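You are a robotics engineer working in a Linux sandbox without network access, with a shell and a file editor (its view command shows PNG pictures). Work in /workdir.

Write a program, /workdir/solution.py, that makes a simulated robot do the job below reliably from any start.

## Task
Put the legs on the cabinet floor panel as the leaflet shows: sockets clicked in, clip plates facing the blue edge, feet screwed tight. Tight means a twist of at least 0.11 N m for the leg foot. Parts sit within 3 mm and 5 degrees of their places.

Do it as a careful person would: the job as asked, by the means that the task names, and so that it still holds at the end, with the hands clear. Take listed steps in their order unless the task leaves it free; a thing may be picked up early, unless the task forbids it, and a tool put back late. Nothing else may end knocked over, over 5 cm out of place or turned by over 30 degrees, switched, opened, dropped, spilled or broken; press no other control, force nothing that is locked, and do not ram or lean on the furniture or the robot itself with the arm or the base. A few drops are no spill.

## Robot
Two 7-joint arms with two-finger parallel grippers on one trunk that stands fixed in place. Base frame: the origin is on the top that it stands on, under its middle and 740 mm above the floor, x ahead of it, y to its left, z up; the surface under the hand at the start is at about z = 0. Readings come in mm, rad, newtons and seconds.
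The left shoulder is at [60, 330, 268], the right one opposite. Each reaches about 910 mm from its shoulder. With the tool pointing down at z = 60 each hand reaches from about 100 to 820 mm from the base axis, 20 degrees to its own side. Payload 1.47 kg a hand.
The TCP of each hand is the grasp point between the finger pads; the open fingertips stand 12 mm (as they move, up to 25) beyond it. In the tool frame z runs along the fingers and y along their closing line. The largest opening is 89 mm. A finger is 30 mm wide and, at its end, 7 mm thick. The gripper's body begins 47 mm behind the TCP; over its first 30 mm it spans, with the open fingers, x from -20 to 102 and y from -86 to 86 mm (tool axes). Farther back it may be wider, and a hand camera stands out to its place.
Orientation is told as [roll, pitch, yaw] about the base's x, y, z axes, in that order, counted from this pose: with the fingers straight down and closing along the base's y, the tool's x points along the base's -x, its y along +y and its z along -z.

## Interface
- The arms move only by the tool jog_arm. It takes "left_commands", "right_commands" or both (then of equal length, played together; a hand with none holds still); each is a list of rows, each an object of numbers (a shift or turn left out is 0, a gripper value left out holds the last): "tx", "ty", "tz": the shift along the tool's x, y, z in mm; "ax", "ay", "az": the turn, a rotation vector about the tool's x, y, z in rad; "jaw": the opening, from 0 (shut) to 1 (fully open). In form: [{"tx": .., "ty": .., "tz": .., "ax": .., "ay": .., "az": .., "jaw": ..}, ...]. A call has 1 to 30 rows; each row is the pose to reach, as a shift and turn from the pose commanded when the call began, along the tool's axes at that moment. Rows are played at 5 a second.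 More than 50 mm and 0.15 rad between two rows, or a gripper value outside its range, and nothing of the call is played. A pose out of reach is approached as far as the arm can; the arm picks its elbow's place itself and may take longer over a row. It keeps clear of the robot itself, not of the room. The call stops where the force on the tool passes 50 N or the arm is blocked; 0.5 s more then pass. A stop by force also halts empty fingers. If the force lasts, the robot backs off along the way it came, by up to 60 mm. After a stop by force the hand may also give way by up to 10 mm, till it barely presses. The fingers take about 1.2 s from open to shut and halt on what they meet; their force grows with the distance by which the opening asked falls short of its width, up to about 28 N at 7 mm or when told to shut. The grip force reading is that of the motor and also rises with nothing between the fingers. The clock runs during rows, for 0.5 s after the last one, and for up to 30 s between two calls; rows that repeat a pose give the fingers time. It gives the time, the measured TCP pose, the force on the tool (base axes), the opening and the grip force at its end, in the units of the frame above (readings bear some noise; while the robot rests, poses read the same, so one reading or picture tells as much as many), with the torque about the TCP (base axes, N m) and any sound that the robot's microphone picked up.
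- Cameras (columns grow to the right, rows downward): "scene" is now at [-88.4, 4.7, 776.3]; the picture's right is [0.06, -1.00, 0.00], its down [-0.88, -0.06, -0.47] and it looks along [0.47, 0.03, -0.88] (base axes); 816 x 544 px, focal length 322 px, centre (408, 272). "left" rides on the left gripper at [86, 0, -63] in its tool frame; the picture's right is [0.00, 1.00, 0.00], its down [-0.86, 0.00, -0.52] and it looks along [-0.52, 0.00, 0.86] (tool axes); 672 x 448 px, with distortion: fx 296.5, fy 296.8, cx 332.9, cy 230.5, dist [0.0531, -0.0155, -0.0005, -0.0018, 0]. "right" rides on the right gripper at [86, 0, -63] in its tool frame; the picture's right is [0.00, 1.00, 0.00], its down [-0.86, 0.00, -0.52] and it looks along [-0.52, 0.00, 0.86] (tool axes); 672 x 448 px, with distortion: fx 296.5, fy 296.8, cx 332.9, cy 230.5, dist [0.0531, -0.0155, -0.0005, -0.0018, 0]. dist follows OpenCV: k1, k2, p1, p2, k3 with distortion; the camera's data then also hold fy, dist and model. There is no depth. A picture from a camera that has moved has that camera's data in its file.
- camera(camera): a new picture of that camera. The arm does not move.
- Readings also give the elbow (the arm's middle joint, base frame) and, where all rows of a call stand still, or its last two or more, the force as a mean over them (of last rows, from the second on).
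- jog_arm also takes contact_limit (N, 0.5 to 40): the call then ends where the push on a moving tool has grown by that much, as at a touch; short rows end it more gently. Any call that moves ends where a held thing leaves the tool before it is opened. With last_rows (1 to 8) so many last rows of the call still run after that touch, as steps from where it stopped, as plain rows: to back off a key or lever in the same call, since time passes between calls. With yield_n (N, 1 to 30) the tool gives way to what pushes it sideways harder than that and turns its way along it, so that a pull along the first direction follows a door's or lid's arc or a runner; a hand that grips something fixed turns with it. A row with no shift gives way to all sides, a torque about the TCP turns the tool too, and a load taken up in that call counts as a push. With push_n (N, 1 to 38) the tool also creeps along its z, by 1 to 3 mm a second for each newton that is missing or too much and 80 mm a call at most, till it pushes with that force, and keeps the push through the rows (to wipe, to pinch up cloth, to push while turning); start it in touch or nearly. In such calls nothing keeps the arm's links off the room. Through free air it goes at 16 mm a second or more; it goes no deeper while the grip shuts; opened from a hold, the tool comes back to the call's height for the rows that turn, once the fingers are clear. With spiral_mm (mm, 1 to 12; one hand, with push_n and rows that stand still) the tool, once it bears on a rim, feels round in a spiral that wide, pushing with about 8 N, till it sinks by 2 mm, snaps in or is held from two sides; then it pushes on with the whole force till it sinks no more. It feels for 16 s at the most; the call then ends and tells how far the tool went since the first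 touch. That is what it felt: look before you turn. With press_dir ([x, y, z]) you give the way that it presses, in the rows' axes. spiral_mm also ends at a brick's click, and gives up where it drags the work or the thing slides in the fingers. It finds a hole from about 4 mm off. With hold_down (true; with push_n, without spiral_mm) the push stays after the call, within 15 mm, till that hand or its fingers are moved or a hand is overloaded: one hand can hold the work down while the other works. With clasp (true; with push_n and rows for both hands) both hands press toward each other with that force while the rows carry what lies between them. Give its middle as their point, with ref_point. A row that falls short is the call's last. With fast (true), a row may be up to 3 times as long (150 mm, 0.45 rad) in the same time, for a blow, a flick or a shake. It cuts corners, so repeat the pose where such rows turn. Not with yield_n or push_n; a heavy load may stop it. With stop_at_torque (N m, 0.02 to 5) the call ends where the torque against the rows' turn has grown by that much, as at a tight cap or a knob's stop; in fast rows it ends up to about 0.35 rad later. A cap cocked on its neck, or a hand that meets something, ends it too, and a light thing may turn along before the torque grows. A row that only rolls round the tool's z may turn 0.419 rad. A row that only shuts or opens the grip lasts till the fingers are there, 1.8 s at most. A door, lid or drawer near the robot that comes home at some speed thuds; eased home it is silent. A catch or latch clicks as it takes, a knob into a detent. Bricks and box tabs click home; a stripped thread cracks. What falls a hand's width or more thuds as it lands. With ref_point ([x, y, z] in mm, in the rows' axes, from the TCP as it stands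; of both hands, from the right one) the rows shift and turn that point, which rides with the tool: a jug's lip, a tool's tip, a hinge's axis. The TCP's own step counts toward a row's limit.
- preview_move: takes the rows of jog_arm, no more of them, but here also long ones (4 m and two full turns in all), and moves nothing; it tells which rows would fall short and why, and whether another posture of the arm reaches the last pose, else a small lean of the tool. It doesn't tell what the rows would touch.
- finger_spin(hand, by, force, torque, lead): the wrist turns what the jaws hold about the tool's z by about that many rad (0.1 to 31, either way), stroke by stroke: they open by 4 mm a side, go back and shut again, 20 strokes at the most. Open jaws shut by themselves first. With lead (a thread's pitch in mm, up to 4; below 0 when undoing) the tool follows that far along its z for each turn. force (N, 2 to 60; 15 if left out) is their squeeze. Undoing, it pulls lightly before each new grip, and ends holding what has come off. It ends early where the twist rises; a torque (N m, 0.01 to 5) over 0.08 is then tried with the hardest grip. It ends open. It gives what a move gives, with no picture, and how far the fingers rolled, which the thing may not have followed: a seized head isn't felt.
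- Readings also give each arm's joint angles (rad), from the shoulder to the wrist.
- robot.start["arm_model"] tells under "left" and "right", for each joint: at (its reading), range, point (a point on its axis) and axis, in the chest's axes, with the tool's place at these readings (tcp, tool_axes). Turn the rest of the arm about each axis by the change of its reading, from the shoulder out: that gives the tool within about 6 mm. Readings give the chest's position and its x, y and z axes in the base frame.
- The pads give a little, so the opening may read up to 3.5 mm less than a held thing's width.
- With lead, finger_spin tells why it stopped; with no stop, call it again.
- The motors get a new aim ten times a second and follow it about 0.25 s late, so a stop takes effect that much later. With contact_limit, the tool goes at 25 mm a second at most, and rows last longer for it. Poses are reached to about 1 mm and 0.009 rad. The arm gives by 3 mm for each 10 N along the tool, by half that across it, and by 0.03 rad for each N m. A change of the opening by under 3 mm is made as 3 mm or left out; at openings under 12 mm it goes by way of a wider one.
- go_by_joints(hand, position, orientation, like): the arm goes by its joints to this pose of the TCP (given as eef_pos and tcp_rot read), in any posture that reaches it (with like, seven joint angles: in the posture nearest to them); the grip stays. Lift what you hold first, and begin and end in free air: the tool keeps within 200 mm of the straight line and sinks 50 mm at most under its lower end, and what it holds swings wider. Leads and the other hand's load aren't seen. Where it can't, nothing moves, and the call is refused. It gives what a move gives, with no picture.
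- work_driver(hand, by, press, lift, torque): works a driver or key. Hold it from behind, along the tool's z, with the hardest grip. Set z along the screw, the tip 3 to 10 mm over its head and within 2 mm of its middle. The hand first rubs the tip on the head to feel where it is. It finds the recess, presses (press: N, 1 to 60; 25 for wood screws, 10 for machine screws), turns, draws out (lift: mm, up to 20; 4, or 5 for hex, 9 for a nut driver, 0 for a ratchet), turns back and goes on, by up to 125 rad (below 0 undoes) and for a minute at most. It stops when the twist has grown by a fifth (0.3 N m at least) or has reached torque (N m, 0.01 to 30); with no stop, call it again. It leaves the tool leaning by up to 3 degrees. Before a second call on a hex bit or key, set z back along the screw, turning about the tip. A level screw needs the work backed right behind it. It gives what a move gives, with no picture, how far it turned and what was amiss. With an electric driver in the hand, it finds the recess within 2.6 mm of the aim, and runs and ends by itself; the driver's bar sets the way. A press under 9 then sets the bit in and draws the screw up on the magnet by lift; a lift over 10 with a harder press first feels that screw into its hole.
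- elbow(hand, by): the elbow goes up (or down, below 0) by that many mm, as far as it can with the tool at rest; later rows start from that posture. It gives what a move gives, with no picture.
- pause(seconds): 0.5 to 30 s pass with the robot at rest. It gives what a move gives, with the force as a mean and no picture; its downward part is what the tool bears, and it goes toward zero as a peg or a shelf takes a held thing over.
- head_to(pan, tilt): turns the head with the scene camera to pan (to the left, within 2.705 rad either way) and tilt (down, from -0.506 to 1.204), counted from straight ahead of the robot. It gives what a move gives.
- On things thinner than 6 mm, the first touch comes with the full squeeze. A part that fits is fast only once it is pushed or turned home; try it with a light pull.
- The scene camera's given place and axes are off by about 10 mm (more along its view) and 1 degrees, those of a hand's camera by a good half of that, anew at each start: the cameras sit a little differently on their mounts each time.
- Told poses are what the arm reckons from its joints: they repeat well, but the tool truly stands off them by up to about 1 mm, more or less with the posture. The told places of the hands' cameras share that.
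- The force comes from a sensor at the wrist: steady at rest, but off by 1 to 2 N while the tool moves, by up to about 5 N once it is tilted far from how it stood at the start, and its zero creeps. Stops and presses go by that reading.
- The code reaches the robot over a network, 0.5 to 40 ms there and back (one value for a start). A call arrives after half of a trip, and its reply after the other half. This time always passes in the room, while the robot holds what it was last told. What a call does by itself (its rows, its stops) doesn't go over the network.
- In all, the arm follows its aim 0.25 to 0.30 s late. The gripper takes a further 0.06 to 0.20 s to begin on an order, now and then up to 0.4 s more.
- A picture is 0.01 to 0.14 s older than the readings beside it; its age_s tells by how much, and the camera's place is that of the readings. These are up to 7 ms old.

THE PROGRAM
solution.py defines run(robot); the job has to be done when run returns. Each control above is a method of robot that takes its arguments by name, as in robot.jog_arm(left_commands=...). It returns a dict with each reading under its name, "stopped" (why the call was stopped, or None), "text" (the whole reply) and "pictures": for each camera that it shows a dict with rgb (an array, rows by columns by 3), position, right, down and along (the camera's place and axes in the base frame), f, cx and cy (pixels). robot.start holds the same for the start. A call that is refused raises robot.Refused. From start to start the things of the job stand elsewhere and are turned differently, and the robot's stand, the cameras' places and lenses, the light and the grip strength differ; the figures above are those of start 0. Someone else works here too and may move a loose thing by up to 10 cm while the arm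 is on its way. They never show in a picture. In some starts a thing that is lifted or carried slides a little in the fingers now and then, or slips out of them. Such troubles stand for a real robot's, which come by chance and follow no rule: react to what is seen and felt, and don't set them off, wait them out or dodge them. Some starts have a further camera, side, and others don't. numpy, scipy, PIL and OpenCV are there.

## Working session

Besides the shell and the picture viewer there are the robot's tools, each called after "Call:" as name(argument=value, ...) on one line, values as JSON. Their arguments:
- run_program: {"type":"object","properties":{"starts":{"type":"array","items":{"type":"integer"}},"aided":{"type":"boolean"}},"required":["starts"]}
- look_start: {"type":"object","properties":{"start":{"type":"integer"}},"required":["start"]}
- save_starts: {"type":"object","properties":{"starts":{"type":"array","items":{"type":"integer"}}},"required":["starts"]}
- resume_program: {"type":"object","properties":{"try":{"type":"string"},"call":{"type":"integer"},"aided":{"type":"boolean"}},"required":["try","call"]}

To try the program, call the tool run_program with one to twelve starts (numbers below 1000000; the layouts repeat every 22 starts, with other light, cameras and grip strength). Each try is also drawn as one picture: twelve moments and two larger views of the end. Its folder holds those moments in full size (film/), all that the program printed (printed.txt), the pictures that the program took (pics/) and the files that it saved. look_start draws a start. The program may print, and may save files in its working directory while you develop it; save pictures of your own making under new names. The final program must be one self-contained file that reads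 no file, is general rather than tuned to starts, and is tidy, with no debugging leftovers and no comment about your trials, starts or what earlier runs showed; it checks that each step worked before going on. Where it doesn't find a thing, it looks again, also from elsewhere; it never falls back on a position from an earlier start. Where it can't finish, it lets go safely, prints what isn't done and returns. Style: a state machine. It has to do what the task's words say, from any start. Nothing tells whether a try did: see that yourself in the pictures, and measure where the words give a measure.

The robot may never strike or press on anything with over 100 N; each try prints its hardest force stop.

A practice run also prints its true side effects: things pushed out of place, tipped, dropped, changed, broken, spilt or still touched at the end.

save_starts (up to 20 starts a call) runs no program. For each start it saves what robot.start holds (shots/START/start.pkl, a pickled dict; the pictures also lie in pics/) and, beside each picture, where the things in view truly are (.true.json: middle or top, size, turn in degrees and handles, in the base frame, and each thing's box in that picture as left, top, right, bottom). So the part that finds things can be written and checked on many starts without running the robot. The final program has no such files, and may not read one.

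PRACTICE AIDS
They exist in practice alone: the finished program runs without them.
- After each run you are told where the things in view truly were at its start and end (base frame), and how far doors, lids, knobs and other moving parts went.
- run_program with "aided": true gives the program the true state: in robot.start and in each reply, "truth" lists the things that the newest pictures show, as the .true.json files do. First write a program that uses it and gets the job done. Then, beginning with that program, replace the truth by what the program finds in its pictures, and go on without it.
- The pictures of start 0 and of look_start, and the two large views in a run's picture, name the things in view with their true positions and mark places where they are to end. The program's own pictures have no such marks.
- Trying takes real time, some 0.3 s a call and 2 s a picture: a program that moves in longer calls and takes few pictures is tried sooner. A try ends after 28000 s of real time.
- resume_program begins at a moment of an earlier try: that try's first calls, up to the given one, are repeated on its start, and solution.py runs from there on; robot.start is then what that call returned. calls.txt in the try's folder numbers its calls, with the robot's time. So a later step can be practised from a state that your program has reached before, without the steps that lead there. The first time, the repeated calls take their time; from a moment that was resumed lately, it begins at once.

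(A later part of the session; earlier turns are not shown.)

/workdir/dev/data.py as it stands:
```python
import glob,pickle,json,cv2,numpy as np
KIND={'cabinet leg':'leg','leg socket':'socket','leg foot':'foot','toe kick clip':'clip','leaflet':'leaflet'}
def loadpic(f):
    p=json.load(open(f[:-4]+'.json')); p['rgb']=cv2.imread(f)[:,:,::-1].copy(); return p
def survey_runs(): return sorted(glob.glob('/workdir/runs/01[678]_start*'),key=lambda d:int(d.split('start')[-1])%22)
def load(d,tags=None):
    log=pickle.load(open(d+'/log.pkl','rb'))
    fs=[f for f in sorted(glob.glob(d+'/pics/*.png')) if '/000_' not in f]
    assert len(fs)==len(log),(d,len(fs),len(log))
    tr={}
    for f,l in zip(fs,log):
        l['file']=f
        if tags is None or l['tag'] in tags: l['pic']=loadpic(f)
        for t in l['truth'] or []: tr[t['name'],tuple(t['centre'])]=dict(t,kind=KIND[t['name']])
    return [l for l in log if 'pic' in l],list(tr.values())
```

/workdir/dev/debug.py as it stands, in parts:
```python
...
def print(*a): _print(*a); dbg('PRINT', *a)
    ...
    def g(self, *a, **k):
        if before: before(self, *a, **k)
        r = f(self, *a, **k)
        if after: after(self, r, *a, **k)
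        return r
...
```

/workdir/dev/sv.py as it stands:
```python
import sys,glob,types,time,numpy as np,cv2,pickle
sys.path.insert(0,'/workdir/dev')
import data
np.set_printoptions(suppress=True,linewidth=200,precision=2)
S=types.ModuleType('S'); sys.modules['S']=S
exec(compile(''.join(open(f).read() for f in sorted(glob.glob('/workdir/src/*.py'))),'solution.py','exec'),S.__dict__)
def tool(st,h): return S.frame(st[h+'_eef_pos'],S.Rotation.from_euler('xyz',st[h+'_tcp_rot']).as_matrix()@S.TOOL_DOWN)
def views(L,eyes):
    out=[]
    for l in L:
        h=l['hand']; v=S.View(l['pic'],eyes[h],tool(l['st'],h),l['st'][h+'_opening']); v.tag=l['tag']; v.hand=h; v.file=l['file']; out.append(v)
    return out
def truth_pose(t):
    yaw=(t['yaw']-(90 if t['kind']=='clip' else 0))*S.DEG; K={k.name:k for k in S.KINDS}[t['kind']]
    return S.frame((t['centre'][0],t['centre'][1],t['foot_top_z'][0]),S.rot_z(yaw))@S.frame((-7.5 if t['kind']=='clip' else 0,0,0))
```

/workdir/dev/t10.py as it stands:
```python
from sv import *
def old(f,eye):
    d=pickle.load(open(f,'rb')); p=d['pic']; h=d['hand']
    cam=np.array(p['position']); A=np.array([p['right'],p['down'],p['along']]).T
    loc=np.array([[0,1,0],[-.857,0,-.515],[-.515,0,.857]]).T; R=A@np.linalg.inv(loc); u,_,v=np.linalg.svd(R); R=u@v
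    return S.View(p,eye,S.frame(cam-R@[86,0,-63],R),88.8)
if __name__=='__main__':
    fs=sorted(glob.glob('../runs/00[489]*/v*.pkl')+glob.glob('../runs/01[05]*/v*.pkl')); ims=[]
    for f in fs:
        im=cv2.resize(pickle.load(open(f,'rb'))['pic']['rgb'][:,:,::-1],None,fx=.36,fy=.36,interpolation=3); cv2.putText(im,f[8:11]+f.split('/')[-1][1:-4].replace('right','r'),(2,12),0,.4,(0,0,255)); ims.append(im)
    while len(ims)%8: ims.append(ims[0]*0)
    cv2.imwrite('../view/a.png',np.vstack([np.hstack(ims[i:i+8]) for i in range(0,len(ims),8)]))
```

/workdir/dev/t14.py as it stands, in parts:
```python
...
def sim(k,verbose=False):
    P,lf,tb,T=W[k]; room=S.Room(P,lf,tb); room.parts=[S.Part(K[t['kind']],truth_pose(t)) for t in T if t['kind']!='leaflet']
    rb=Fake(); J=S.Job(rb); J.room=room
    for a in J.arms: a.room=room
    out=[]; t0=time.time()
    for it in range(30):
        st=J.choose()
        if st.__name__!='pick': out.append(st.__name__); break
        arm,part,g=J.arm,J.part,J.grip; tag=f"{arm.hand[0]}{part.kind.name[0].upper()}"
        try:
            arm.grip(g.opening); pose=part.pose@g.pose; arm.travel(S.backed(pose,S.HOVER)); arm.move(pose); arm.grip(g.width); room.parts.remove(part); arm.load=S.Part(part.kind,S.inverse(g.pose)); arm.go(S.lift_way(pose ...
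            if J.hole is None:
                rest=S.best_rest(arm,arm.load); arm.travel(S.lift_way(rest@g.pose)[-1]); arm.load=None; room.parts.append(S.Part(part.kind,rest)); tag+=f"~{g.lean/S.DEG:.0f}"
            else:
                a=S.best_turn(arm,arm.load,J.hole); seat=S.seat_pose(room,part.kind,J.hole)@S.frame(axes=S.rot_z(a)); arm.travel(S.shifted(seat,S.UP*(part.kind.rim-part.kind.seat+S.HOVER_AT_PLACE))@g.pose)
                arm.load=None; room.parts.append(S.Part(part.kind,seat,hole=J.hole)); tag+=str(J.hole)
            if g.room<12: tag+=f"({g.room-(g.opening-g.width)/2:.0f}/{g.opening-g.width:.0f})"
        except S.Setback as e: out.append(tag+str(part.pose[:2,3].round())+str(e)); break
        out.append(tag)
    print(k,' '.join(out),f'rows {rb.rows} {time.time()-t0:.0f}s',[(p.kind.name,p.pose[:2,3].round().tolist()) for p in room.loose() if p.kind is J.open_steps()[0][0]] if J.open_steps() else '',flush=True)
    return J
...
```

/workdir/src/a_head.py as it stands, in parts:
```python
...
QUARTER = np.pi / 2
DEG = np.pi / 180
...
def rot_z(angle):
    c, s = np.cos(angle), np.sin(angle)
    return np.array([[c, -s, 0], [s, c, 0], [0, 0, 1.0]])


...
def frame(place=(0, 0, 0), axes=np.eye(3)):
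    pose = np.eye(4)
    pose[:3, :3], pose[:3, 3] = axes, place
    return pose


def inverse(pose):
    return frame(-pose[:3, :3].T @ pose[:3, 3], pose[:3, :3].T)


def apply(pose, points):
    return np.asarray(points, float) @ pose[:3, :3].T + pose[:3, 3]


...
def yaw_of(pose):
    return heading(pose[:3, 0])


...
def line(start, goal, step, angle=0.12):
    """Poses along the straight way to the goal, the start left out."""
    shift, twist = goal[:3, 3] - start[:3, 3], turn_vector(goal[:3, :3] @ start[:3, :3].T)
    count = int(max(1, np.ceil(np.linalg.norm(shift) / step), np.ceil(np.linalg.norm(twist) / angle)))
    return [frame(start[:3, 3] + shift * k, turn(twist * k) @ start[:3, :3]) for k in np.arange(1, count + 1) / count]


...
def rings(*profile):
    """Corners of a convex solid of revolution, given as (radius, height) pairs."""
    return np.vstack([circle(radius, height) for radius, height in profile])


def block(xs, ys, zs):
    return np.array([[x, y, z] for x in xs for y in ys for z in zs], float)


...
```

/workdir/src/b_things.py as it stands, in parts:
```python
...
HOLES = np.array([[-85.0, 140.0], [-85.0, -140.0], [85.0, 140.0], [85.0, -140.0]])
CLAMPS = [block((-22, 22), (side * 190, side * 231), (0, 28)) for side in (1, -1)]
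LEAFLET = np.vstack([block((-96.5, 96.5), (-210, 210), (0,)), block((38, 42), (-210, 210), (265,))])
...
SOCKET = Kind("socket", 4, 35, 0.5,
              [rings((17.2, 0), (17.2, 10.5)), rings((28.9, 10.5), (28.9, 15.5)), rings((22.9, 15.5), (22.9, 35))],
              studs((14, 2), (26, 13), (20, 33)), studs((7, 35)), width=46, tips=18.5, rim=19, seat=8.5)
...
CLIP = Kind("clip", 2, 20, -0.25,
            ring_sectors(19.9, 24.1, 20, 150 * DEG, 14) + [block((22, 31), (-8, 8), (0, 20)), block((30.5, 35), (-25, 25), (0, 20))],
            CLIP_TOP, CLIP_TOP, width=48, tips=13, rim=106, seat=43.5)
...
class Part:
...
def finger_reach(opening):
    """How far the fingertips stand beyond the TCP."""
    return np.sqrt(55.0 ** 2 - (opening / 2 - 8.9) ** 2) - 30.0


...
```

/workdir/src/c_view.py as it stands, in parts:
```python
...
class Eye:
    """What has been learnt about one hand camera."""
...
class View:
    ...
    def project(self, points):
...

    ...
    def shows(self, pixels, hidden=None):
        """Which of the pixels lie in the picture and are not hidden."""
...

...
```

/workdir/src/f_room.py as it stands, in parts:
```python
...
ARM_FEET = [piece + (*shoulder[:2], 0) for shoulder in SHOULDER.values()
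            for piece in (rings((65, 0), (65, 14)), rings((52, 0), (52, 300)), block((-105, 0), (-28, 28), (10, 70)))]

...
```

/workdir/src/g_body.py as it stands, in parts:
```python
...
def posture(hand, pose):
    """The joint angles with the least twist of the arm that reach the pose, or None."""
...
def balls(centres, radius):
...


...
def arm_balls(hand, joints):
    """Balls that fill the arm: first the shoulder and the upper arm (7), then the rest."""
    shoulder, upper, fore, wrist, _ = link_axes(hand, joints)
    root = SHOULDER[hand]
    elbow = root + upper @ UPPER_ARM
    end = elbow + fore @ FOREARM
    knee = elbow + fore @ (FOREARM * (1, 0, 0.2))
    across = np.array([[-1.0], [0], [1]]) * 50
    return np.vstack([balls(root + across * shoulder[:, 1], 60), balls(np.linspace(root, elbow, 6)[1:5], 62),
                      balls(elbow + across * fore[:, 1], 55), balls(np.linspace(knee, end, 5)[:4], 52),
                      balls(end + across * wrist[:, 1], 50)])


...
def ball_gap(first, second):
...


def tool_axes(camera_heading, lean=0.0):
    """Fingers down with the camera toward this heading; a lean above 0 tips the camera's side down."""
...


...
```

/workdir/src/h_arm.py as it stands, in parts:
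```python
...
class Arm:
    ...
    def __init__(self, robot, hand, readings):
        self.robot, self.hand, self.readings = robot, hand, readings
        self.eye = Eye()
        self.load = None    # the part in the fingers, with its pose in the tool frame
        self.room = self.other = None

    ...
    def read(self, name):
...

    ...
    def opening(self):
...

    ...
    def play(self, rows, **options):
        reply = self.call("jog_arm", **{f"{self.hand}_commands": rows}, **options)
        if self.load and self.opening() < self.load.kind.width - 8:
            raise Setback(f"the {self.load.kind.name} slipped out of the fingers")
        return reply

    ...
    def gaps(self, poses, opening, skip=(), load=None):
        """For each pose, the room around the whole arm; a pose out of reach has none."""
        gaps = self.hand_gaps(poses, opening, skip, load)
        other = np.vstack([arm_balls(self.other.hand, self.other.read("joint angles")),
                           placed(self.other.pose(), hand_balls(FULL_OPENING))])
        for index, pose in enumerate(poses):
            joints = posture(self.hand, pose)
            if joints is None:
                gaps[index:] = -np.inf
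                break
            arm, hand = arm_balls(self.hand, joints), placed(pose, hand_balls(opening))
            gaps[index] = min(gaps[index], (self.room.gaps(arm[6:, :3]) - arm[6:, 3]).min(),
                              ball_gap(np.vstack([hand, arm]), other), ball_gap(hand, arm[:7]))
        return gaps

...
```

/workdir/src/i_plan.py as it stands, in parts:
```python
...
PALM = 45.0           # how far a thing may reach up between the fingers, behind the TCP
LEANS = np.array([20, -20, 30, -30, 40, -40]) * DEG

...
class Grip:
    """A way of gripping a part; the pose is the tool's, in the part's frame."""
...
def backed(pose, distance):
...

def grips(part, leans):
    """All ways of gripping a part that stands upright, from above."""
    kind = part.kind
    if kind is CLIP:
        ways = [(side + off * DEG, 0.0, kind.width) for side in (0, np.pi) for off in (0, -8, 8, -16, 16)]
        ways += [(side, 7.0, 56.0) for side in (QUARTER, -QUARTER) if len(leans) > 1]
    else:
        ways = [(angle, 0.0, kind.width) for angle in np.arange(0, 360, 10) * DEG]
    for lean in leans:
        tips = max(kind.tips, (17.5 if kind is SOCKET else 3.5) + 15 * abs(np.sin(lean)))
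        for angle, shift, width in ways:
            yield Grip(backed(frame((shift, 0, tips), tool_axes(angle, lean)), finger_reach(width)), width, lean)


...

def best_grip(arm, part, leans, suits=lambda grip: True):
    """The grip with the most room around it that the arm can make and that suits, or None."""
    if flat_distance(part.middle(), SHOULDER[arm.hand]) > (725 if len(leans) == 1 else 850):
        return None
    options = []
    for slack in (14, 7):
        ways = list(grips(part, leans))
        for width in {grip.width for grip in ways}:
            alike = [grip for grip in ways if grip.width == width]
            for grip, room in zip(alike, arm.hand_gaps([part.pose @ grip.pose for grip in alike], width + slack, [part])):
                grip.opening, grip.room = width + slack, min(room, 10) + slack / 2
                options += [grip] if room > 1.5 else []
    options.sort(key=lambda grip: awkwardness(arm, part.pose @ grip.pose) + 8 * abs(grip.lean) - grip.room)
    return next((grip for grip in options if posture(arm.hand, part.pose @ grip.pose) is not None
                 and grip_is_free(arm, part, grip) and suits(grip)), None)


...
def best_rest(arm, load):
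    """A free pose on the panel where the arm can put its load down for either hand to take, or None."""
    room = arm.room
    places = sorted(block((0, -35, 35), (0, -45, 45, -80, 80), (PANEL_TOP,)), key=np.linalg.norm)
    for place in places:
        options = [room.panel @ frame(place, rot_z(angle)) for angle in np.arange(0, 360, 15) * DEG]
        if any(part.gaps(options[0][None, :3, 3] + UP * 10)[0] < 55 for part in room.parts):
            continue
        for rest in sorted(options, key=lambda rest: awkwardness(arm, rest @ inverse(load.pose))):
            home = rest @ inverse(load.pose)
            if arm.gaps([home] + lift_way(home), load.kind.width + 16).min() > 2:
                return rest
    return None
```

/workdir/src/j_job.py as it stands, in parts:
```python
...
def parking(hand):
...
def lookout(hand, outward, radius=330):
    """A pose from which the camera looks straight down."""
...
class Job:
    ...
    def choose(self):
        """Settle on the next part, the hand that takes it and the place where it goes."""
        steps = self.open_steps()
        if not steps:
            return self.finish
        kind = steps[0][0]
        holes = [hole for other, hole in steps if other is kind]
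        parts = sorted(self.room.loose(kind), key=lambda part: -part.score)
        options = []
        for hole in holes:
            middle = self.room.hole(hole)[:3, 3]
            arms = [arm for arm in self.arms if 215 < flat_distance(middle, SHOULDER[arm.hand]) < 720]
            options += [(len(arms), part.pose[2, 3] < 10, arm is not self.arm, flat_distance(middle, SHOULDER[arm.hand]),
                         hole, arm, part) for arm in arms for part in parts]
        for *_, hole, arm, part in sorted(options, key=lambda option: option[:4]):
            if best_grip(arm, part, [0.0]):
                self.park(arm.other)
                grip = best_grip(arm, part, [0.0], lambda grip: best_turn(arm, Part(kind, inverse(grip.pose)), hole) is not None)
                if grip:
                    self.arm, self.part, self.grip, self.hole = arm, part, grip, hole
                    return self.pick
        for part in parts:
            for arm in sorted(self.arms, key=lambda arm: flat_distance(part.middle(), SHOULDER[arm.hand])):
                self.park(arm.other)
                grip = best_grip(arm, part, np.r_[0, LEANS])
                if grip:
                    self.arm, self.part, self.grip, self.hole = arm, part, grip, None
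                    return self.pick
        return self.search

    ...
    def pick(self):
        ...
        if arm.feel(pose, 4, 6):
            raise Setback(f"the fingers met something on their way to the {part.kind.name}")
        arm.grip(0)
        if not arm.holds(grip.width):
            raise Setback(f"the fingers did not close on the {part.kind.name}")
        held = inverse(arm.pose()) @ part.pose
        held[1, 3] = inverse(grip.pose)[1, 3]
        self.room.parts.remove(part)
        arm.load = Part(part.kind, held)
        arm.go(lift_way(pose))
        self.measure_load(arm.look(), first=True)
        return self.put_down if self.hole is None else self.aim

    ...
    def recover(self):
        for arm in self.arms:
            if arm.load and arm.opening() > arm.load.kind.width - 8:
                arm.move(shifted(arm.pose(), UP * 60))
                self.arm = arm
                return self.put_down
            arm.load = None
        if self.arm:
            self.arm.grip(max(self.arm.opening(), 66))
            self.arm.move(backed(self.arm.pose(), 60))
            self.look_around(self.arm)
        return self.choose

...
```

View /workdir/runs/016_start1/pics/000_scene.png

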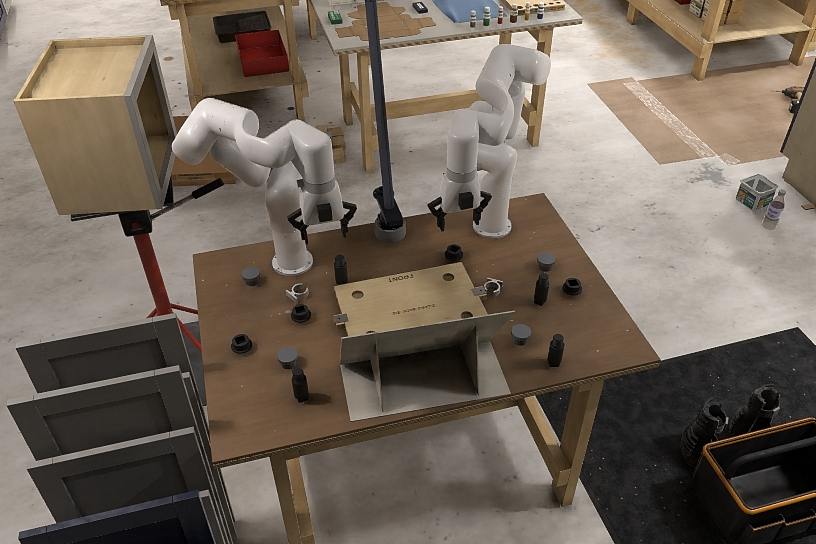

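```bash
cd /workdir/dev; cat > t15.py <<'E'
from sv import *
import json
def cam(f):
    p=json.load(open(f)); return p
def ray(p,uv):
    x=(uv[0]-p['cx'])/p['f']; y=(uv[1]-p['cy'])/p.get('fy',p['f'])
    if 'dist' in p:
        K=np.array([[p['f'],0,p['cx']],[0,p.get('fy',p['f']),p['cy']],[0,0,1]]); x,y=cv2.undistortPoints(np.array([[uv]],float),K,np.array(p['dist']))[0,0]
    d=np.array(p['right'])*x+np.array(p['down'])*y+np.array(p['along']); return np.array(p['position']),d/np.linalg.norm(d)
def tri(rs):
    A=sum(np.eye(3)-np.outer(d,d) for o,d in rs); b=sum((np.eye(3)-np.outer(d,d))@o for o,d in rs); x=np.linalg.solve(A,b); return x,[np.linalg.norm(np.cross(x-o,d)) for o,d in rs]
s=cam('../runs/016_start1/pics/000_scene.json'); h=cam('../runs/016_start1/pics/060_right.json')
print(tri([ray(s,(135,225)),ray(h,(653,300))])); print(tri([ray(s,(161,208)),ray(h,(657,345))]))
W=pickle.load(open('world.pkl','rb'))
for k,w in enumerate(W): print(k,w[2].round().tolist())
import glob
for k in range(40):
    print(k,[ (f.split('_')[-1][:-5],np.round(cam(f)['position']).tolist()) for f in sorted(glob.glob(f'../shots/{k}/pics/000_s*.json')) if 'true' not in f])
E
python3 t15.py
```

```text
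(array([-285.17, -822.05,  -15.33]), [np.float64(3.5348275145167776), np.float64(3.5348275145169854)])
(array([-126.73, -704.57,  147.5 ]), [np.float64(3.103403541118056), np.float64(3.1034035411183)])
0 [[-64.0, -528.0], [728.0, -528.0], [728.0, 672.0], [-64.0, 672.0]]
1 [[-64.0, -642.0], [728.0, -642.0], [728.0, 570.0], [-64.0, 570.0]]
2 [[-118.0, 618.0], [-118.0, -582.0], [680.0, -582.0], [680.0, 618.0]]
3 [[-64.0, -528.0], [728.0, -528.0], [728.0, 666.0], [-64.0, 666.0]]
4 [[-70.0, -642.0], [728.0, -642.0], [728.0, 570.0], [-70.0, 570.0]]
5 [[-118.0, -480.0], [680.0, -480.0], [680.0, 714.0], [-118.0, 714.0]]
6 [[-64.0, -648.0], [728.0, -648.0], [728.0, 570.0], [-64.0, 570.0]]
7 [[-70.0, -528.0], [728.0, -528.0], [728.0, 666.0], [-70.0, 666.0]]
8 [[-70.0, -528.0], [728.0, -528.0], [728.0, 672.0], [-70.0, 672.0]]
9 [[-112.0, -582.0], [680.0, -582.0], [680.0, 618.0], [-112.0, 618.0]]
10 [[-64.0, -528.0], [728.0, -528.0], [728.0, 666.0], [-64.0, 666.0]]
11 [[-166.0, -432.0], [626.0, -432.0], [626.0, 768.0], [-166.0, 768.0]]
12 [[-118.0, 618.0], [-118.0, -582.0], [680.0, -582.0], [680.0, 618.0]]
13 [[-387.0, -20.0], [472.0, -853.0], [1053.0, -255.0], [194.0, 579.0]]
14 [[-118.0, -480.0], [686.0, -480.0], [686.0, 720.0], [-118.0, 720.0]]
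15 [[-64.0, -642.0], [728.0, -642.0], [728.0, 570.0], [-64.0, 570.0]]
16 [[-118.0, 720.0], [-118.0, -480.0], [686.0, -480.0], [686.0, 720.0]]
17 [[-70.0, -528.0], [728.0, -528.0], [728.0, 666.0], [-70.0, 666.0]]
18 [[-166.0, 714.0], [-166.0, -480.0], [626.0, -480.0], [626.0, 714.0]]
19 [[-70.0, -528.0], [728.0, -528.0], [728.0, 666.0], [-70.0, 666.0]]
20 [[-64.0, -642.0], [728.0, -642.0], [728.0, 570.0], [-64.0, 570.0]]
21 [[-70.0, -528.0], [728.0, -528.0], [728.0, 672.0], [-70.0, 672.0]]
0 [('scene', [-88.0, 5.0, 776.0])]
1 [('scene', [1874.0, -450.0, 1547.0]), ('side', [-3457.0, 7733.0, 1554.0])]
2 [('scene', [-90.0, 2.0, 775.0])]
3 [('scene', [-86.0, 3.0, 778.0])]
4 [('scene', [-89.0, -3.0, 776.0])]
5 [('scene', [-90.0, 13.0, 776.0])]
6 [('scene', [-91.0, -8.0, 774.0])]
7 [('scene', [-90.0, 12.0, 775.0])]
8 [('scene', [-85.0, 3.0, 780.0])]
9 [('scene', [-96.0, -1.0, 770.0])]
10 [('scene', [-85.0, 7.0, 779.0])]
11 [('scene', [-94.0, 16.0, 774.0])]
12 [('scene', [-88.0, 7.0, 777.0]), ('side', [1732.0, -469.0, 1579.0])]
13 [('scene', [-92.0, -22.0, 775.0])]
14 [('scene', [-92.0, 10.0, 773.0])]
15 [('scene', [-89.0, -3.0, 775.0])]
16 [('scene', [-87.0, 14.0, 760.0])]
17 [('scene', [-88.0, 3.0, 777.0])]
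18 [('scene', [-99.0, 13.0, 769.0])]
19 [('scene', [-91.0, 10.0, 775.0])]
20 [('scene', [-87.0, -4.0, 777.0])]
21 [('scene', [-82.0, 7.0, 783.0])]
22 [('scene', [-92.0, 4.0, 773.0])]
23 [('scene', [-85.0, -8.0, 779.0])]
24 [('scene', [-91.0, 0.0, 774.0])]
25 [('scene', [-86.0, 2.0, 778.0])]
26 [('scene', [-89.0, -5.0, 776.0])]
27 [('scene', [-90.0, 13.0, 776.0])]
28 [('scene', [-88.0, 0.0, 776.0])]
29 [('scene', [-92.0, 15.0, 774.0])]
30 [('scene', [-83.0, -2.0, 781.0])]
31 [('scene', [-96.0, -6.0, 770.0])]
32 [('scene', [-86.0, 13.0, 780.0])]
33 [('scene', [-94.0, 16.0, 773.0])]
34 [('scene', [-89.0, 9.0, 776.0])]
35 [('scene', [-93.0, -23.0, 776.0])]
36 [('scene', [-93.0, 10.0, 773.0])]
37 [('scene', [-90.0, -4.0, 775.0])]
38 [('scene', [-93.0, 10.0, 773.0])]
39 [('scene', [-89.0, 11.0, 776.0])]
```

```bash
cd /workdir/dev; cat > t15.py <<'E'
from sv import *
for name,p in [('park',S.parking('right'))]+[(f'look{a} r{r}',S.lookout('right',a*S.DEG,r)) for a in (35,-5,-45,-60,-80,-95) for r in (330,390)]:
    q=S.posture('right',p); B=S.arm_balls('right',q)
    d=np.hypot(np.maximum(B[:,0]+227,0),np.maximum(B[:,1]+502,0))-B[:,3]
    print(name,q.round(2),'elbow',B[8,:3].round(),'gap',d.min().round())
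E
python3 t15.py
```

```text
park [-0.52 -0.7  -0.    2.29  0.    1.55  0.  ] elbow [ -70. -255.  525.] gap 188.0
look35 r330 [-0.61 -0.88  0.    2.42  0.    1.11  0.  ] elbow [ -98. -219.  495.] gap 207.0
look35 r390 [-0.61 -0.67  0.    2.31  0.    1.01  0.  ] elbow [ -55. -250.  531.] gap 201.0
look-5 r330 [ 0.09 -0.88 -0.    2.42  0.    1.11  0.  ] elbow [-132. -347.  495.] gap 90.0
look-5 r390 [ 0.09 -0.67  0.    2.31  0.    1.01  0.  ] elbow [ -80. -342.  531.] gap 132.0
look-45 r330 [ 0.79 -0.88 -0.    2.42  0.    1.11  0.  ] elbow [ -76. -466.  495.] gap 80.0
look-45 r390 [ 0.79 -0.67 -0.    2.31  0.    1.01  0.  ] elbow [ -39. -429.  531.] gap 132.0
look-60 r330 [ 1.05 -0.88  0.    2.42  0.    1.11  0.  ] elbow [ -37. -497.  495.] gap 95.0
look-60 r390 [ 1.05 -0.67  0.    2.31  0.    1.01  0.  ] elbow [ -10. -452.  531.] gap 134.0
look-80 r330 [ 1.4  -0.88 -0.    2.42  0.    1.11  0.  ] elbow [  26. -520.  495.] gap 149.0
look-80 r390 [ 1.4  -0.67 -0.    2.31  0.    1.01  0.  ] elbow [  36. -468.  531.] gap 163.0
look-95 r330 [ 1.66 -0.88  0.    2.42  0.    1.11  0.  ] elbow [  77. -522.  495.] gap 199.0
look-95 r390 [ 1.66 -0.67  0.    2.31  0.    1.01  0.  ] elbow [  72. -470.  531.] gap 196.0
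```

```bash
cd /workdir; cat shots/1/pics/000_scene.true.json | head -c 1500; ls runs/016_start1/pics | head -80; cat dev/t11.py; cat dev/mont.py
```

```text
{"time_s": 0.0, "things": [{"name": "cabinet leg", "centre": [664.0, 284.0, 52.0], "size": [38.0, 38.0, 104.0], "yaw": 77.0, "tilt": 0, "foot_top_z": [0.0, 105.0], "box": [547, 334, 565, 367]}, {"name": "toe kick clip", "centre": [346.0, 225.0, 10.0], "size": [50.0, 55.0, 20.0], "yaw": -126.0, "tilt": 0, "foot_top_z": [0.0, 20.0], "box": [484, 278, 503, 297]}, {"name": "cabinet leg", "centre": [596.0, -390.0, 52.0], "size": [38.0, 38.0, 104.0], "yaw": -171.0, "tilt": 0, "foot_top_z": [0.0, 105.0], "box": [291, 368, 309, 403]}, {"name": "toe kick clip", "centre": [208.0, -335.0, 10.0], "size": [50.0, 55.0, 20.0], "yaw": 29.0, "tilt": 0, "foot_top_z": [0.0, 20.0], "box": [286, 283, 309, 303]}, {"name": "cabinet leg", "centre": [434.0, 341.0, 52.0], "size": [38.0, 38.0, 104.0], "yaw": 38.0, "tilt": 0, "foot_top_z": [0.0, 105.0], "box": [534, 273, 549, 306]}, {"name": "cabinet leg", "centre": [194.0, -201.0, 52.0], "size": [38.0, 38.0, 104.0], "yaw": 124.0, "tilt": 0, "foot_top_z": [0.0, 105.0], "box": [334, 254, 348, 285]}, {"name": "leg socket", "centre": [416.0, 451.0, 18.0], "size": [58.0, 58.0, 35.0], "yaw": 175.0, "tilt": 0, "foot_top_z": [0.0, 35.0], "box": [562, 278, 582, 295]}, {"name": "leg foot", "centre": [295.0, 417.0, 19.0], "size": [54.0, 54.0, 38.0], "yaw": 61.0, "tilt": 0, "foot_top_z": [0.0, 38.0], "box": [537, 253, 555, 272]}, {"name": "leg socket", "centre": [379.0, -520.0, 18.0], "size": [58.0, 58.0, 35.0], "yaw": -82.0, "tilt": 0, "foot_top_z": [0.0, 35.0], 000_left.json
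000_left.png
000_right.json
000_right.png
000_scene.json
000_scene.png
000_side.json
000_side.png
007_left.json
007_left.png
010_left.json
010_left.png
012_left.json
012_left.png
014_left.json
014_left.png
017_left.json
017_left.png
019_left.json
019_left.png
022_left.json
022_left.png
024_left.json
024_left.png
027_left.json
027_left.png
029_left.json
029_left.png
033_left.json
033_left.png
035_right.json
035_right.png
037_right.json
037_right.png
039_right.json
039_right.png
042_right.json
042_right.png
044_right.json
044_right.png
047_right.json
047_right.png
049_right.json
049_right.png
052_right.json
052_right.png
054_right.json
054_right.png
057_right.json
057_right.png
060_right.json
060_right.png
from t10 import *
eye=S.Eye()
def V(code,op=88.8):
    f=glob.glob(f'../runs/{code[:3]}*/v{code[3:]}_right*.pkl')[0]; v=old(f,eye); v.opening=op; v.refresh(); return v
P=S.frame((360,70,0))
cal=[V(c,60) for c in('008006','008012','009005','009007','009008','009011','010002','010008','015003','009015','010011')]
for _ in range(2): P,ok=S.calibrate(cal,P)
def draw(v,kind,pose,hid,s=4,w=110):
    pts,px,n,sh=S.outline(v,kind.pieces,pose,hid); c=v.project(S.apply(pose,[0,0,kind.height/2])).astype(int); x0,y0=np.clip(c-w,0,np.array([672,448])-2*w)
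    im=cv2.resize((255*(v.rgb[y0:y0+2*w,x0:x0+2*w,::-1]/255.)**.55).astype(np.uint8),(660,660),interpolation=cv2.INTER_CUBIC); s=330/w
    for p in px: cv2.circle(im,tuple((((p-[x0,y0]+.5)*s-.5)*16).astype(int).tolist()),16,(0,255,0),-1,cv2.LINE_AA,4)
    return im
if __name__=='__main__':
    print(P[:2,3],ok,eye.mount[:3],eye.mount[3:]/S.DEG)
    ims=[]
    for code,kind,g,w in(('008002',S.SOCKET,(549,-232,0,0),80),('009002',S.LEG,(443,-160,0,0),90),('009013',S.CLIP,None,80),('010004',S.FOOT,(502,-388,0,0),90)):
        v=V(code); g=g or (*v.tool[:2,3],0,0); pose=S.frame(g[:3],S.rot_z(S.yaw_of(v.tool)))
        p=S.fit_standing(v,kind,pose,v.fingers); p=S.fit_standing(v,kind,p.pose,v.fingers); print(code,p.pose[:3,3],round(S.yaw_of(p.pose)/S.DEG,1),round(p.score,2),v.tool[:3,3]); ims.append(draw(v,kind,p.pose,v.fingers,w=w))
    for code,kind,z,op,w in(('008008',S.SOCKET,42,46,110),('009007',S.LEG,75,38,120),('009015',S.CLIP,35,48,110),('010008',S.FOOT,43,52.8,110),('008009',S.SOCKET,42,46,110)):
        v=V(code,op); pose=S.frame(v.tool[:3,3]-[0,0,z],S.rot_z(S.yaw_of(v.tool)))
        p=S.fit_part(v,kind,pose,v.tool,(1,.3,.3,0,.01,.3 if kind in(S.LEG,S.CLIP) else 0),v.fingers); l=S.inverse(v.tool)@p.pose
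        print(code,l[:3,3],S.turn_vector(l[:3,:3]@np.diag([1,-1,-1]))/S.DEG,round(p.score,2)); ims.append(draw(v,kind,p.pose,v.fingers,w=w))
    cv2.imwrite('../view/a.png',np.vstack([np.hstack(ims[i:i+3]) for i in (0,3,6)]))
import sys,cv2,numpy as np
# mont.py out cols scale rot files...
out,cols,sc,rot=sys.argv[1],int(sys.argv[2]),float(sys.argv[3]),int(sys.argv[4])
ims=[]
for f in sys.argv[5:]:
    im=cv2.imread(f)
    if rot: im=im[::-1,::-1].copy()
    im=cv2.resize(im,None,fx=sc,fy=sc,interpolation=cv2.INTER_CUBIC if sc>1 else cv2.INTER_AREA)
    if ims and im.shape!=ims[0].shape: im=cv2.resize(im,ims[0].shape[1::-1])
    cv2.putText(im,f.split('/')[-1][:-4],(5,18),0,.6,(0,0,255),2)
    ims.append(im)
while len(ims)%cols: ims.append(np.zeros_like(ims[0]))
cv2.imwrite(out,np.vstack([np.hstack(ims[i:i+cols]) for i in range(0,len(ims),cols)]))
```

```bash
cd /workdir/dev; cat > t16.py <<'E'
from sv import *
C=pickle.load(open('cal.pkl','rb')); R=data.survey_runs()
k=int(sys.argv[1]); d=R[k]; L,T=data.load(d); eyes={h:S.Eye(*C[d]['eyes'][h]) for h in S.HANDS}; V=views(L,eyes); P=C[d]['panel']
side=int(sys.argv[2]); c=S.apply(P,(0,side*210,20)); ims=[]
def wire(im,v,pts,x0,y0,s,col):
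    px=v.project(pts)
    for i in range(8):
        for j in range(i):
            if bin(i^j).count('1')==1: cv2.line(im,*[tuple((((p-[x0,y0]+.5)*s-.5)*16).astype(int).tolist()) for p in (px[i],px[j])],col,1,cv2.LINE_AA,4)
V=[v for v in V if v.shows(v.project(c[None]))[0]]; V.sort(key=lambda v:np.linalg.norm(v.centre-c))
for v in V[:6]:
    w=45; p=v.project(c).astype(int); x0,y0=np.clip(p-w,0,np.array([672,448])-2*w)
    im=cv2.resize((255*(v.rgb[y0:y0+2*w,x0:x0+2*w,::-1]/255.)**.7).astype(np.uint8),(540,540),interpolation=cv2.INTER_CUBIC)
    wire(im,v,S.apply(P,S.CLAMPS[0 if side>0 else 1]),x0,y0,6,(0,255,0)); cv2.putText(im,str((S.apply(S.inverse(P),v.centre)-(0,side*210,0)).round()),(5,20),0,.6,(0,0,255),1); ims.append(im)
while len(ims)<6: ims.append(ims[0]*0)
cv2.imwrite('../view/a.png',np.vstack([np.hstack(ims[:3]),np.hstack(ims[3:])]))
print(P[:2,3],S.yaw_of(P)/S.DEG,[(t['kind'],t['centre'],t['yaw']) for t in T if np.linalg.norm(np.array(t['centre'])-c)<90])
E
python3 t16.py 1 1
```

```text
[359.46 -29.78] 0.005055805493215278 [('clip', [346.0, 225.0, 10.0], -126.0)]
```

View /workdir/view/a.png

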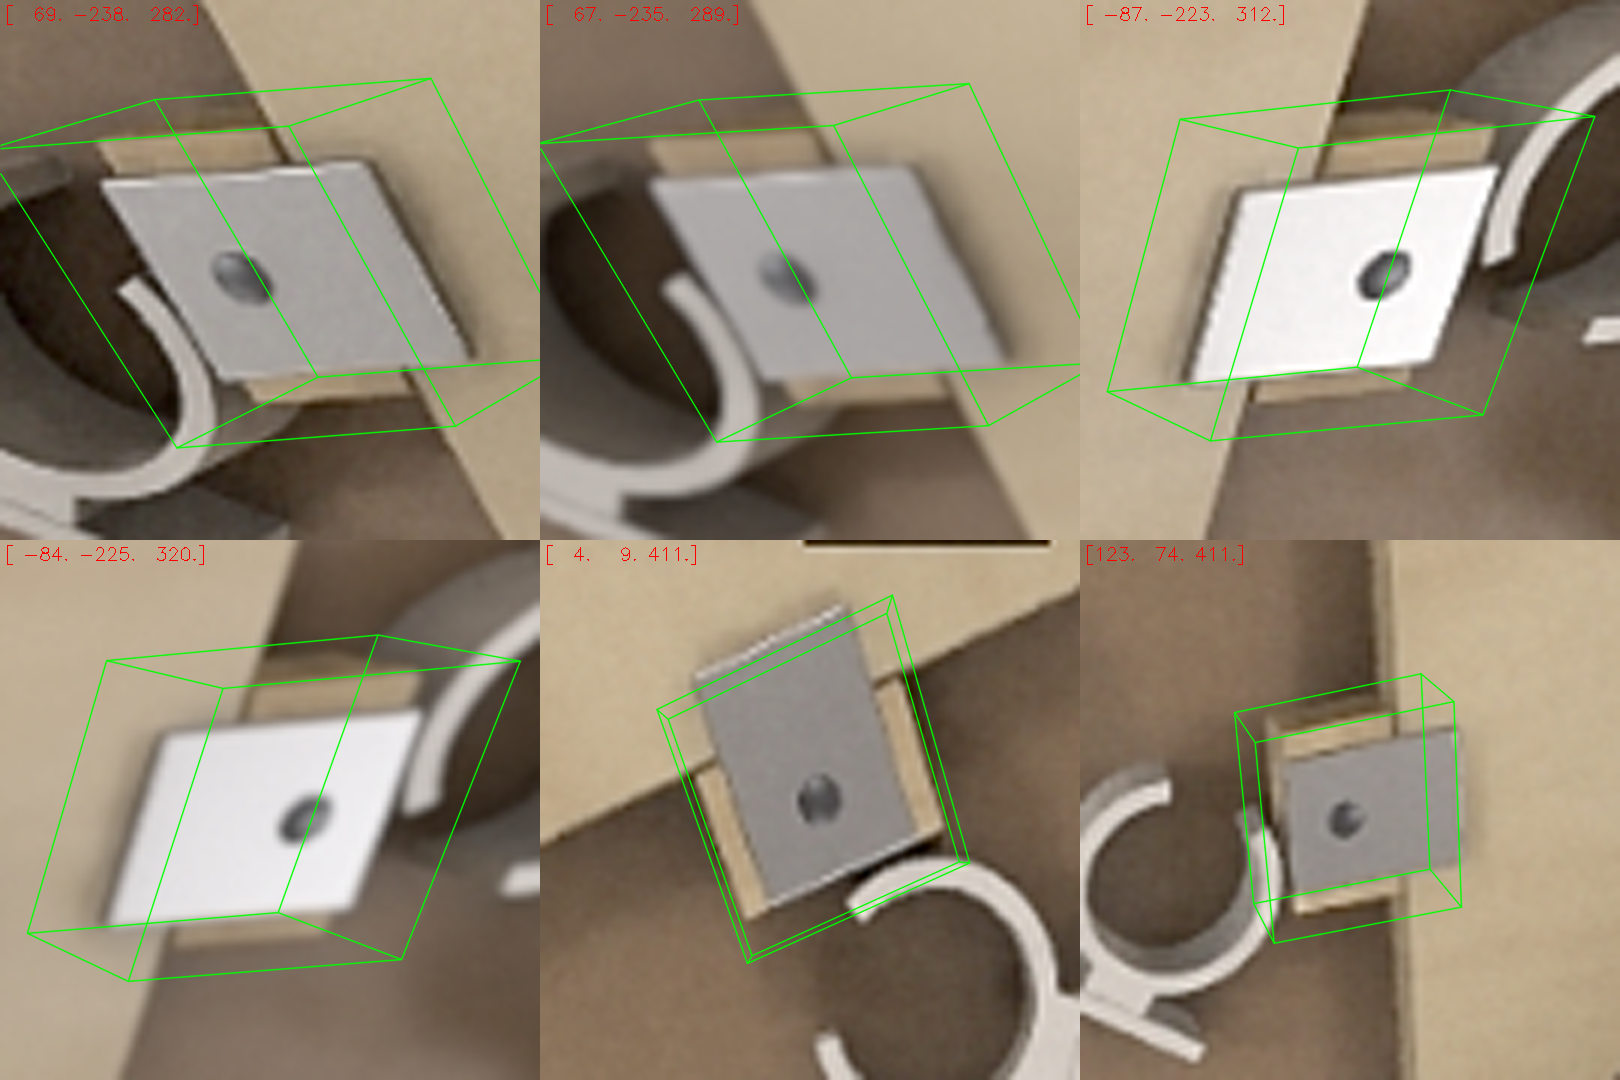

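```bash
cd /workdir; python3 - <<'E'
import re
def sub(f,a,b):
    s=open(f).read(); assert s.count(a)==1,(f,a,s.count(a)); open(f,'w').write(s.replace(a,b))
sub('src/b_things.py','''CLAMPS = [block((-22, 22), (side * 190, side * 231), (0, 28)) for side in (1, -1)]''',
'''CLAMPS = [block((-half, half), (side * inner, side * 225), (0, top))
          for side in (1, -1) for half, inner, top in ((20, 200, 19), (15, 185, 24))]''')
sub('src/f_room.py','rings((52, 0), (52, 300))','rings((48, 0), (48, 300))')
sub('src/g_body.py','''balls(root + across * shoulder[:, 1], 60), balls(np.linspace(root, elbow, 6)[1:5], 62),''','''balls([root], 50), balls([root + 50 * shoulder[:, 1]], 55),
                      balls(np.linspace(root + 40 * shoulder[:, 1], elbow, 6)[1:5], 58),''')
sub('src/g_body.py','upper arm (7)','upper arm (6)')
sub('src/h_arm.py','''(self.room.gaps(arm[6:, :3]) - arm[6:, 3]).min(),''','''(self.room.gaps(arm[5:, :3]) - arm[5:, 3]).min(),''')
sub('src/h_arm.py','ball_gap(hand, arm[:7])','ball_gap(hand, arm[:6])')
sub('src/i_plan.py','''def grips(part, leans):
    """All ways of gripping a part that stands upright, from above."""
    kind = part.kind
    if kind is CLIP:
        ways = [(side + off * DEG, 0.0, kind.width) for side in (0, np.pi) for off in (0, -8, 8, -16, 16)]
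        ways += [(side, 7.0, 56.0) for side in (QUARTER, -QUARTER) if len(leans) > 1]
    else:
        ways = [(angle, 0.0, kind.width) for angle in np.arange(0, 360, 10) * DEG]
    for lean in leans:
        tips = max(kind.tips, (17.5 if kind is SOCKET else 3.5) + 15 * abs(np.sin(lean)))
        for angle, shift, width in ways:
            yield Grip(backed(frame((shift, 0, tips), tool_axes(angle, lean)), finger_reach(width)), width, lean)
''','''def grips(part, direct):
    """Ways of gripping an upright part from above; only the direct ones can set it into its place."""
    kind = part.kind

    def grip(closing, middle, width, lean=0.0):
        tips = max(kind.tips, (17.5 if kind is SOCKET else 3.5) + 15 * abs(np.sin(lean)))
        place = rot_z(closing) @ (middle, 0, tips)
        return [Grip(backed(frame(place, tool_axes(closing + side, lean)), finger_reach(width)), width, lean)
                for side in (QUARTER, -QUARTER)]

    closings = (QUARTER + np.arange(-16, 17, 8) * DEG) if kind is CLIP else np.arange(0, 180, 10) * DEG
    ways = [grip(closing, 0, kind.width, lean) for closing in closings for lean in (LEANS[:1] if direct else LEANS)]
    if kind is CLIP and not direct:
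        ways += [grip(0, 24, 22)] + [grip(side * angle * DEG, 18.6, 11) for side in (1, -1) for angle in (70, 80, 90)]
    return sum(ways, [])
''')
sub('src/i_plan.py','LEANS = np.array([20,','LEANS = np.array([0, 20,')
sub('src/i_plan.py','def best_grip(arm, part, leans,','def best_grip(arm, part, direct,')
sub('src/i_plan.py','(725 if len(leans) == 1 else 850)','(725 if direct else 850)')
sub('src/i_plan.py','grips(part, leans))','grips(part, direct))')
sub('src/i_plan.py','8 * abs(grip.lean) - grip.room)','8 * abs(grip.lean) - grip.room\n                 + 3 * (grip.width != part.kind.width))')
s=open('src/j_job.py').read().replace('part, [0.0]','part, True').replace('np.r_[0, LEANS]','False'); open('src/j_job.py','w').write(s)
sub('src/h_arm.py','self.opening() < self.load.kind.width - 8','self.opening() < self.width - 7')
sub('src/h_arm.py','''        self.room = self.other = None''','''        self.width = 0.0    # the opening with which it was gripped
        self.room = self.other = None''')
sub('src/j_job.py','arm.load = Part(part.kind, held)','arm.load, arm.width = Part(part.kind, held), arm.opening()')
sub('src/j_job.py','arm.opening() > arm.load.kind.width - 8','arm.opening() > arm.width - 7')
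sub('src/i_plan.py','load.kind.width + 16','arm.width + 16')
sub('dev/t14.py','arm.load=S.Part(part.kind,S.inverse(g.pose));','arm.load=S.Part(part.kind,S.inverse(g.pose)); arm.width=g.width;')
sub('dev/t14.py','tag+=f"~{g.lean/S.DEG:.0f}"','tag+=f"~{g.lean/S.DEG:.0f}w{g.width:.0f}"')
E
cd dev; (python3 t14.py 0 1 2 3 4 5 6 7 8 9 10 > a.txt &  python3 t14.py 11 12 13 14 15 16 17 18 19 20 21 > b.txt; wait); cat a.txt b.txt
```

```text
0 lS0 lS2 rS1 rS3 rL1 lL0 lL2 rL~20w38 rL3 rC1 lC0 lF0 rF1 lF~20w53 lF2 rF~20w53 rF3 finish rows 880 6s 
1 rS1 rS3 rS0 lS2 lL0 lL2 lL1 rL3 rC1(4/14) rC~20w48 rC0 rF1 lF0 lF2 rF~20w53 rF3 finish rows 782 5s 
2 lS0 lS2 lS1 rS3 rL1 rL3 lL0 lL2 rC1 rC~0w11 rC0 rF1 lF0 rF~20w53 rF3 rF~20w53 rF2 finish rows 868 7s 
3 lS0 lS2 lS1 lS3 lL0 lL2 lL1 lL3 lC0 rC1 rF1 rF3 rF0 rF~20w53 rF2 finish rows 818 5s 
4 rS1 rS3 rS0 rS2 rL1 rL3 rL0 lL2 lC0 lC1 lF0 lF2 lF1 rF~20w53 rF3 finish rows 696 4s 
5 rS0 rS1 rS3 lS2 rL0 rL1 lL2 lL~20w38 lL3 lC1 lC~20w48 lC~0w48 lC~0w48 lC~0w48 lC~0w48 lC~0w48 lC~0w48 lC~0w48 lC~0w48 lC~0w48 lC~0w48 lC~0w48 lC~0w48 lC~0w48 lC~0w48 lC~0w48 lC~0w48 lC~0w48 lC~0w48 lC~0w48 rows 953 10s [('clip', [310.0, 119.0])]
6 rS1 rS3 rS0 lS2 lL0 lL2 lL1 rL3 rC1(3/14) rC~20w48 rC0 rF1 rF3 lF0 lF2 finish rows 753 4s 
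7 lS0 lS2 lS1 lS~20w46 lS3 lL0 lL2 rL1 rL3 lC0 rC~30w48 rC1 rF1(4/14) rF3 lF0 lF2 finish rows 905 6s 
8 lS0 lS2 lS1 rS~20w46 rS3 rL1 lL0 lL2 rL~20w38 rL3 lC0 rC[ 214. -378.]the right arm has no free way rows 551 4s [('clip', [214.0, -378.0])]
9 lS0 lS2 rS1 rS~20w46 rS3 rL1 rL3 rL0 lL~20w38 lL2 lC0(2/7) lC1 lF0 rF1 rF3 rF[  11. -175.]the right arm has no free way rows 752 8s [('foot', [11.0, -175.0])]
10 lS0 rS1 rS3 lS~20w46 lS2 lL0 lL2 lL1 rL3 lC0 rC~30w48 rC1 rF1 rF3 lF0 lF2 finish rows 733 5s 
11 rS0 lS2 lS1 rS~20w46 rS3 rL0 lL2 lL1 rL~20w38 rL3 lC1 lC~40w48(2/7) lC~0w48 lC~0w48 lC~0w48 lC~0w48 lC~0w48 lC~0w48 lC~0w48 lC~0w48 lC~0w48 lC~0w48 lC~0w48 lC~0w48 lC~0w48 lC~0w48 lC~0w48 lC~0w48 lC~0w48 lC~0w48 rows 1058 11s [('clip', [260.0, 169.0])]
12 lS0 lS2 rS1 lS~20w46 lS3 lL0 lL2 rL1 rL~20w38 rL3 rC1 lC0 lF0 rF1 rF3(5/14) lF~20w53 lF2 finish rows 802 9s 
13 rS0 rS1 rS2 lS3 lL2 rL0 rL1 rL[ 739. -106.]the right arm has no free way rows 435 3s []
14 rS0 rS1 lS2 lS3 rL0 lL2 lL~20w38 lL1 rL~20w38 rL3 rC0 lC~30w48 lC1 rF0 lF2 lF1 rF~20w53 rF3 finish rows 942 9s 
15 rS1 rS3 rS0 rS2 rL1 lL0 lL2 rL~20w38 rL3 rC1 rC~0w11 rC0 rF1 lF0 lF2 rF~20w53 rF3 finish rows 743 6s 
16 rS0 rS1 lS2 lS~20w46 lS3 lL2 rL0 lL~20w38 lL1 rL~20w38 rL3 rC[106. 206.]the right arm has no free way rows 701 7s [('clip', [251.0, -108.0])]
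17 lS0 rS1 rS3 rS2 rL1 rL3 lL0 lL2 lC0 lC1 lF0 rF1 lF~20w53 lF2 rF~20w53 rF3 finish rows 831 7s 
18 rS[ 44. 224.]the right arm has no free way rows 1 1s [('socket', [44.0, 224.0]), ('socket', [225.0, -145.0]), ('socket', [-15.0, 447.0]), ('socket', [130.0, -177.0])]
19 lS0 lS2 lS1 rS~20w46 rS3 rL1 rL3 lL0 lL2 lC~-40w48(2/14) lC[360.  70.]the left arm has no free way rows 458 4s [('clip', [181.0, -294.0]), ('clip', [360.0, 70.0])]
20 rS1 rS3 lS~20w46 lS0 rS~20w46 rS2 rL1 rL3 lL0 lL2 lC0 rC~20w48 rC1 rF1 rF3 rF0 lF2 finish rows 784 7s 
21 lS0 lS2 rS1 rS3 rL1 rL3 rL0 lL2 lC0 rC~20w48 rC1 rF1 rF3 lF0 lF~30w53 lF2 finish rows 771 4s 
```

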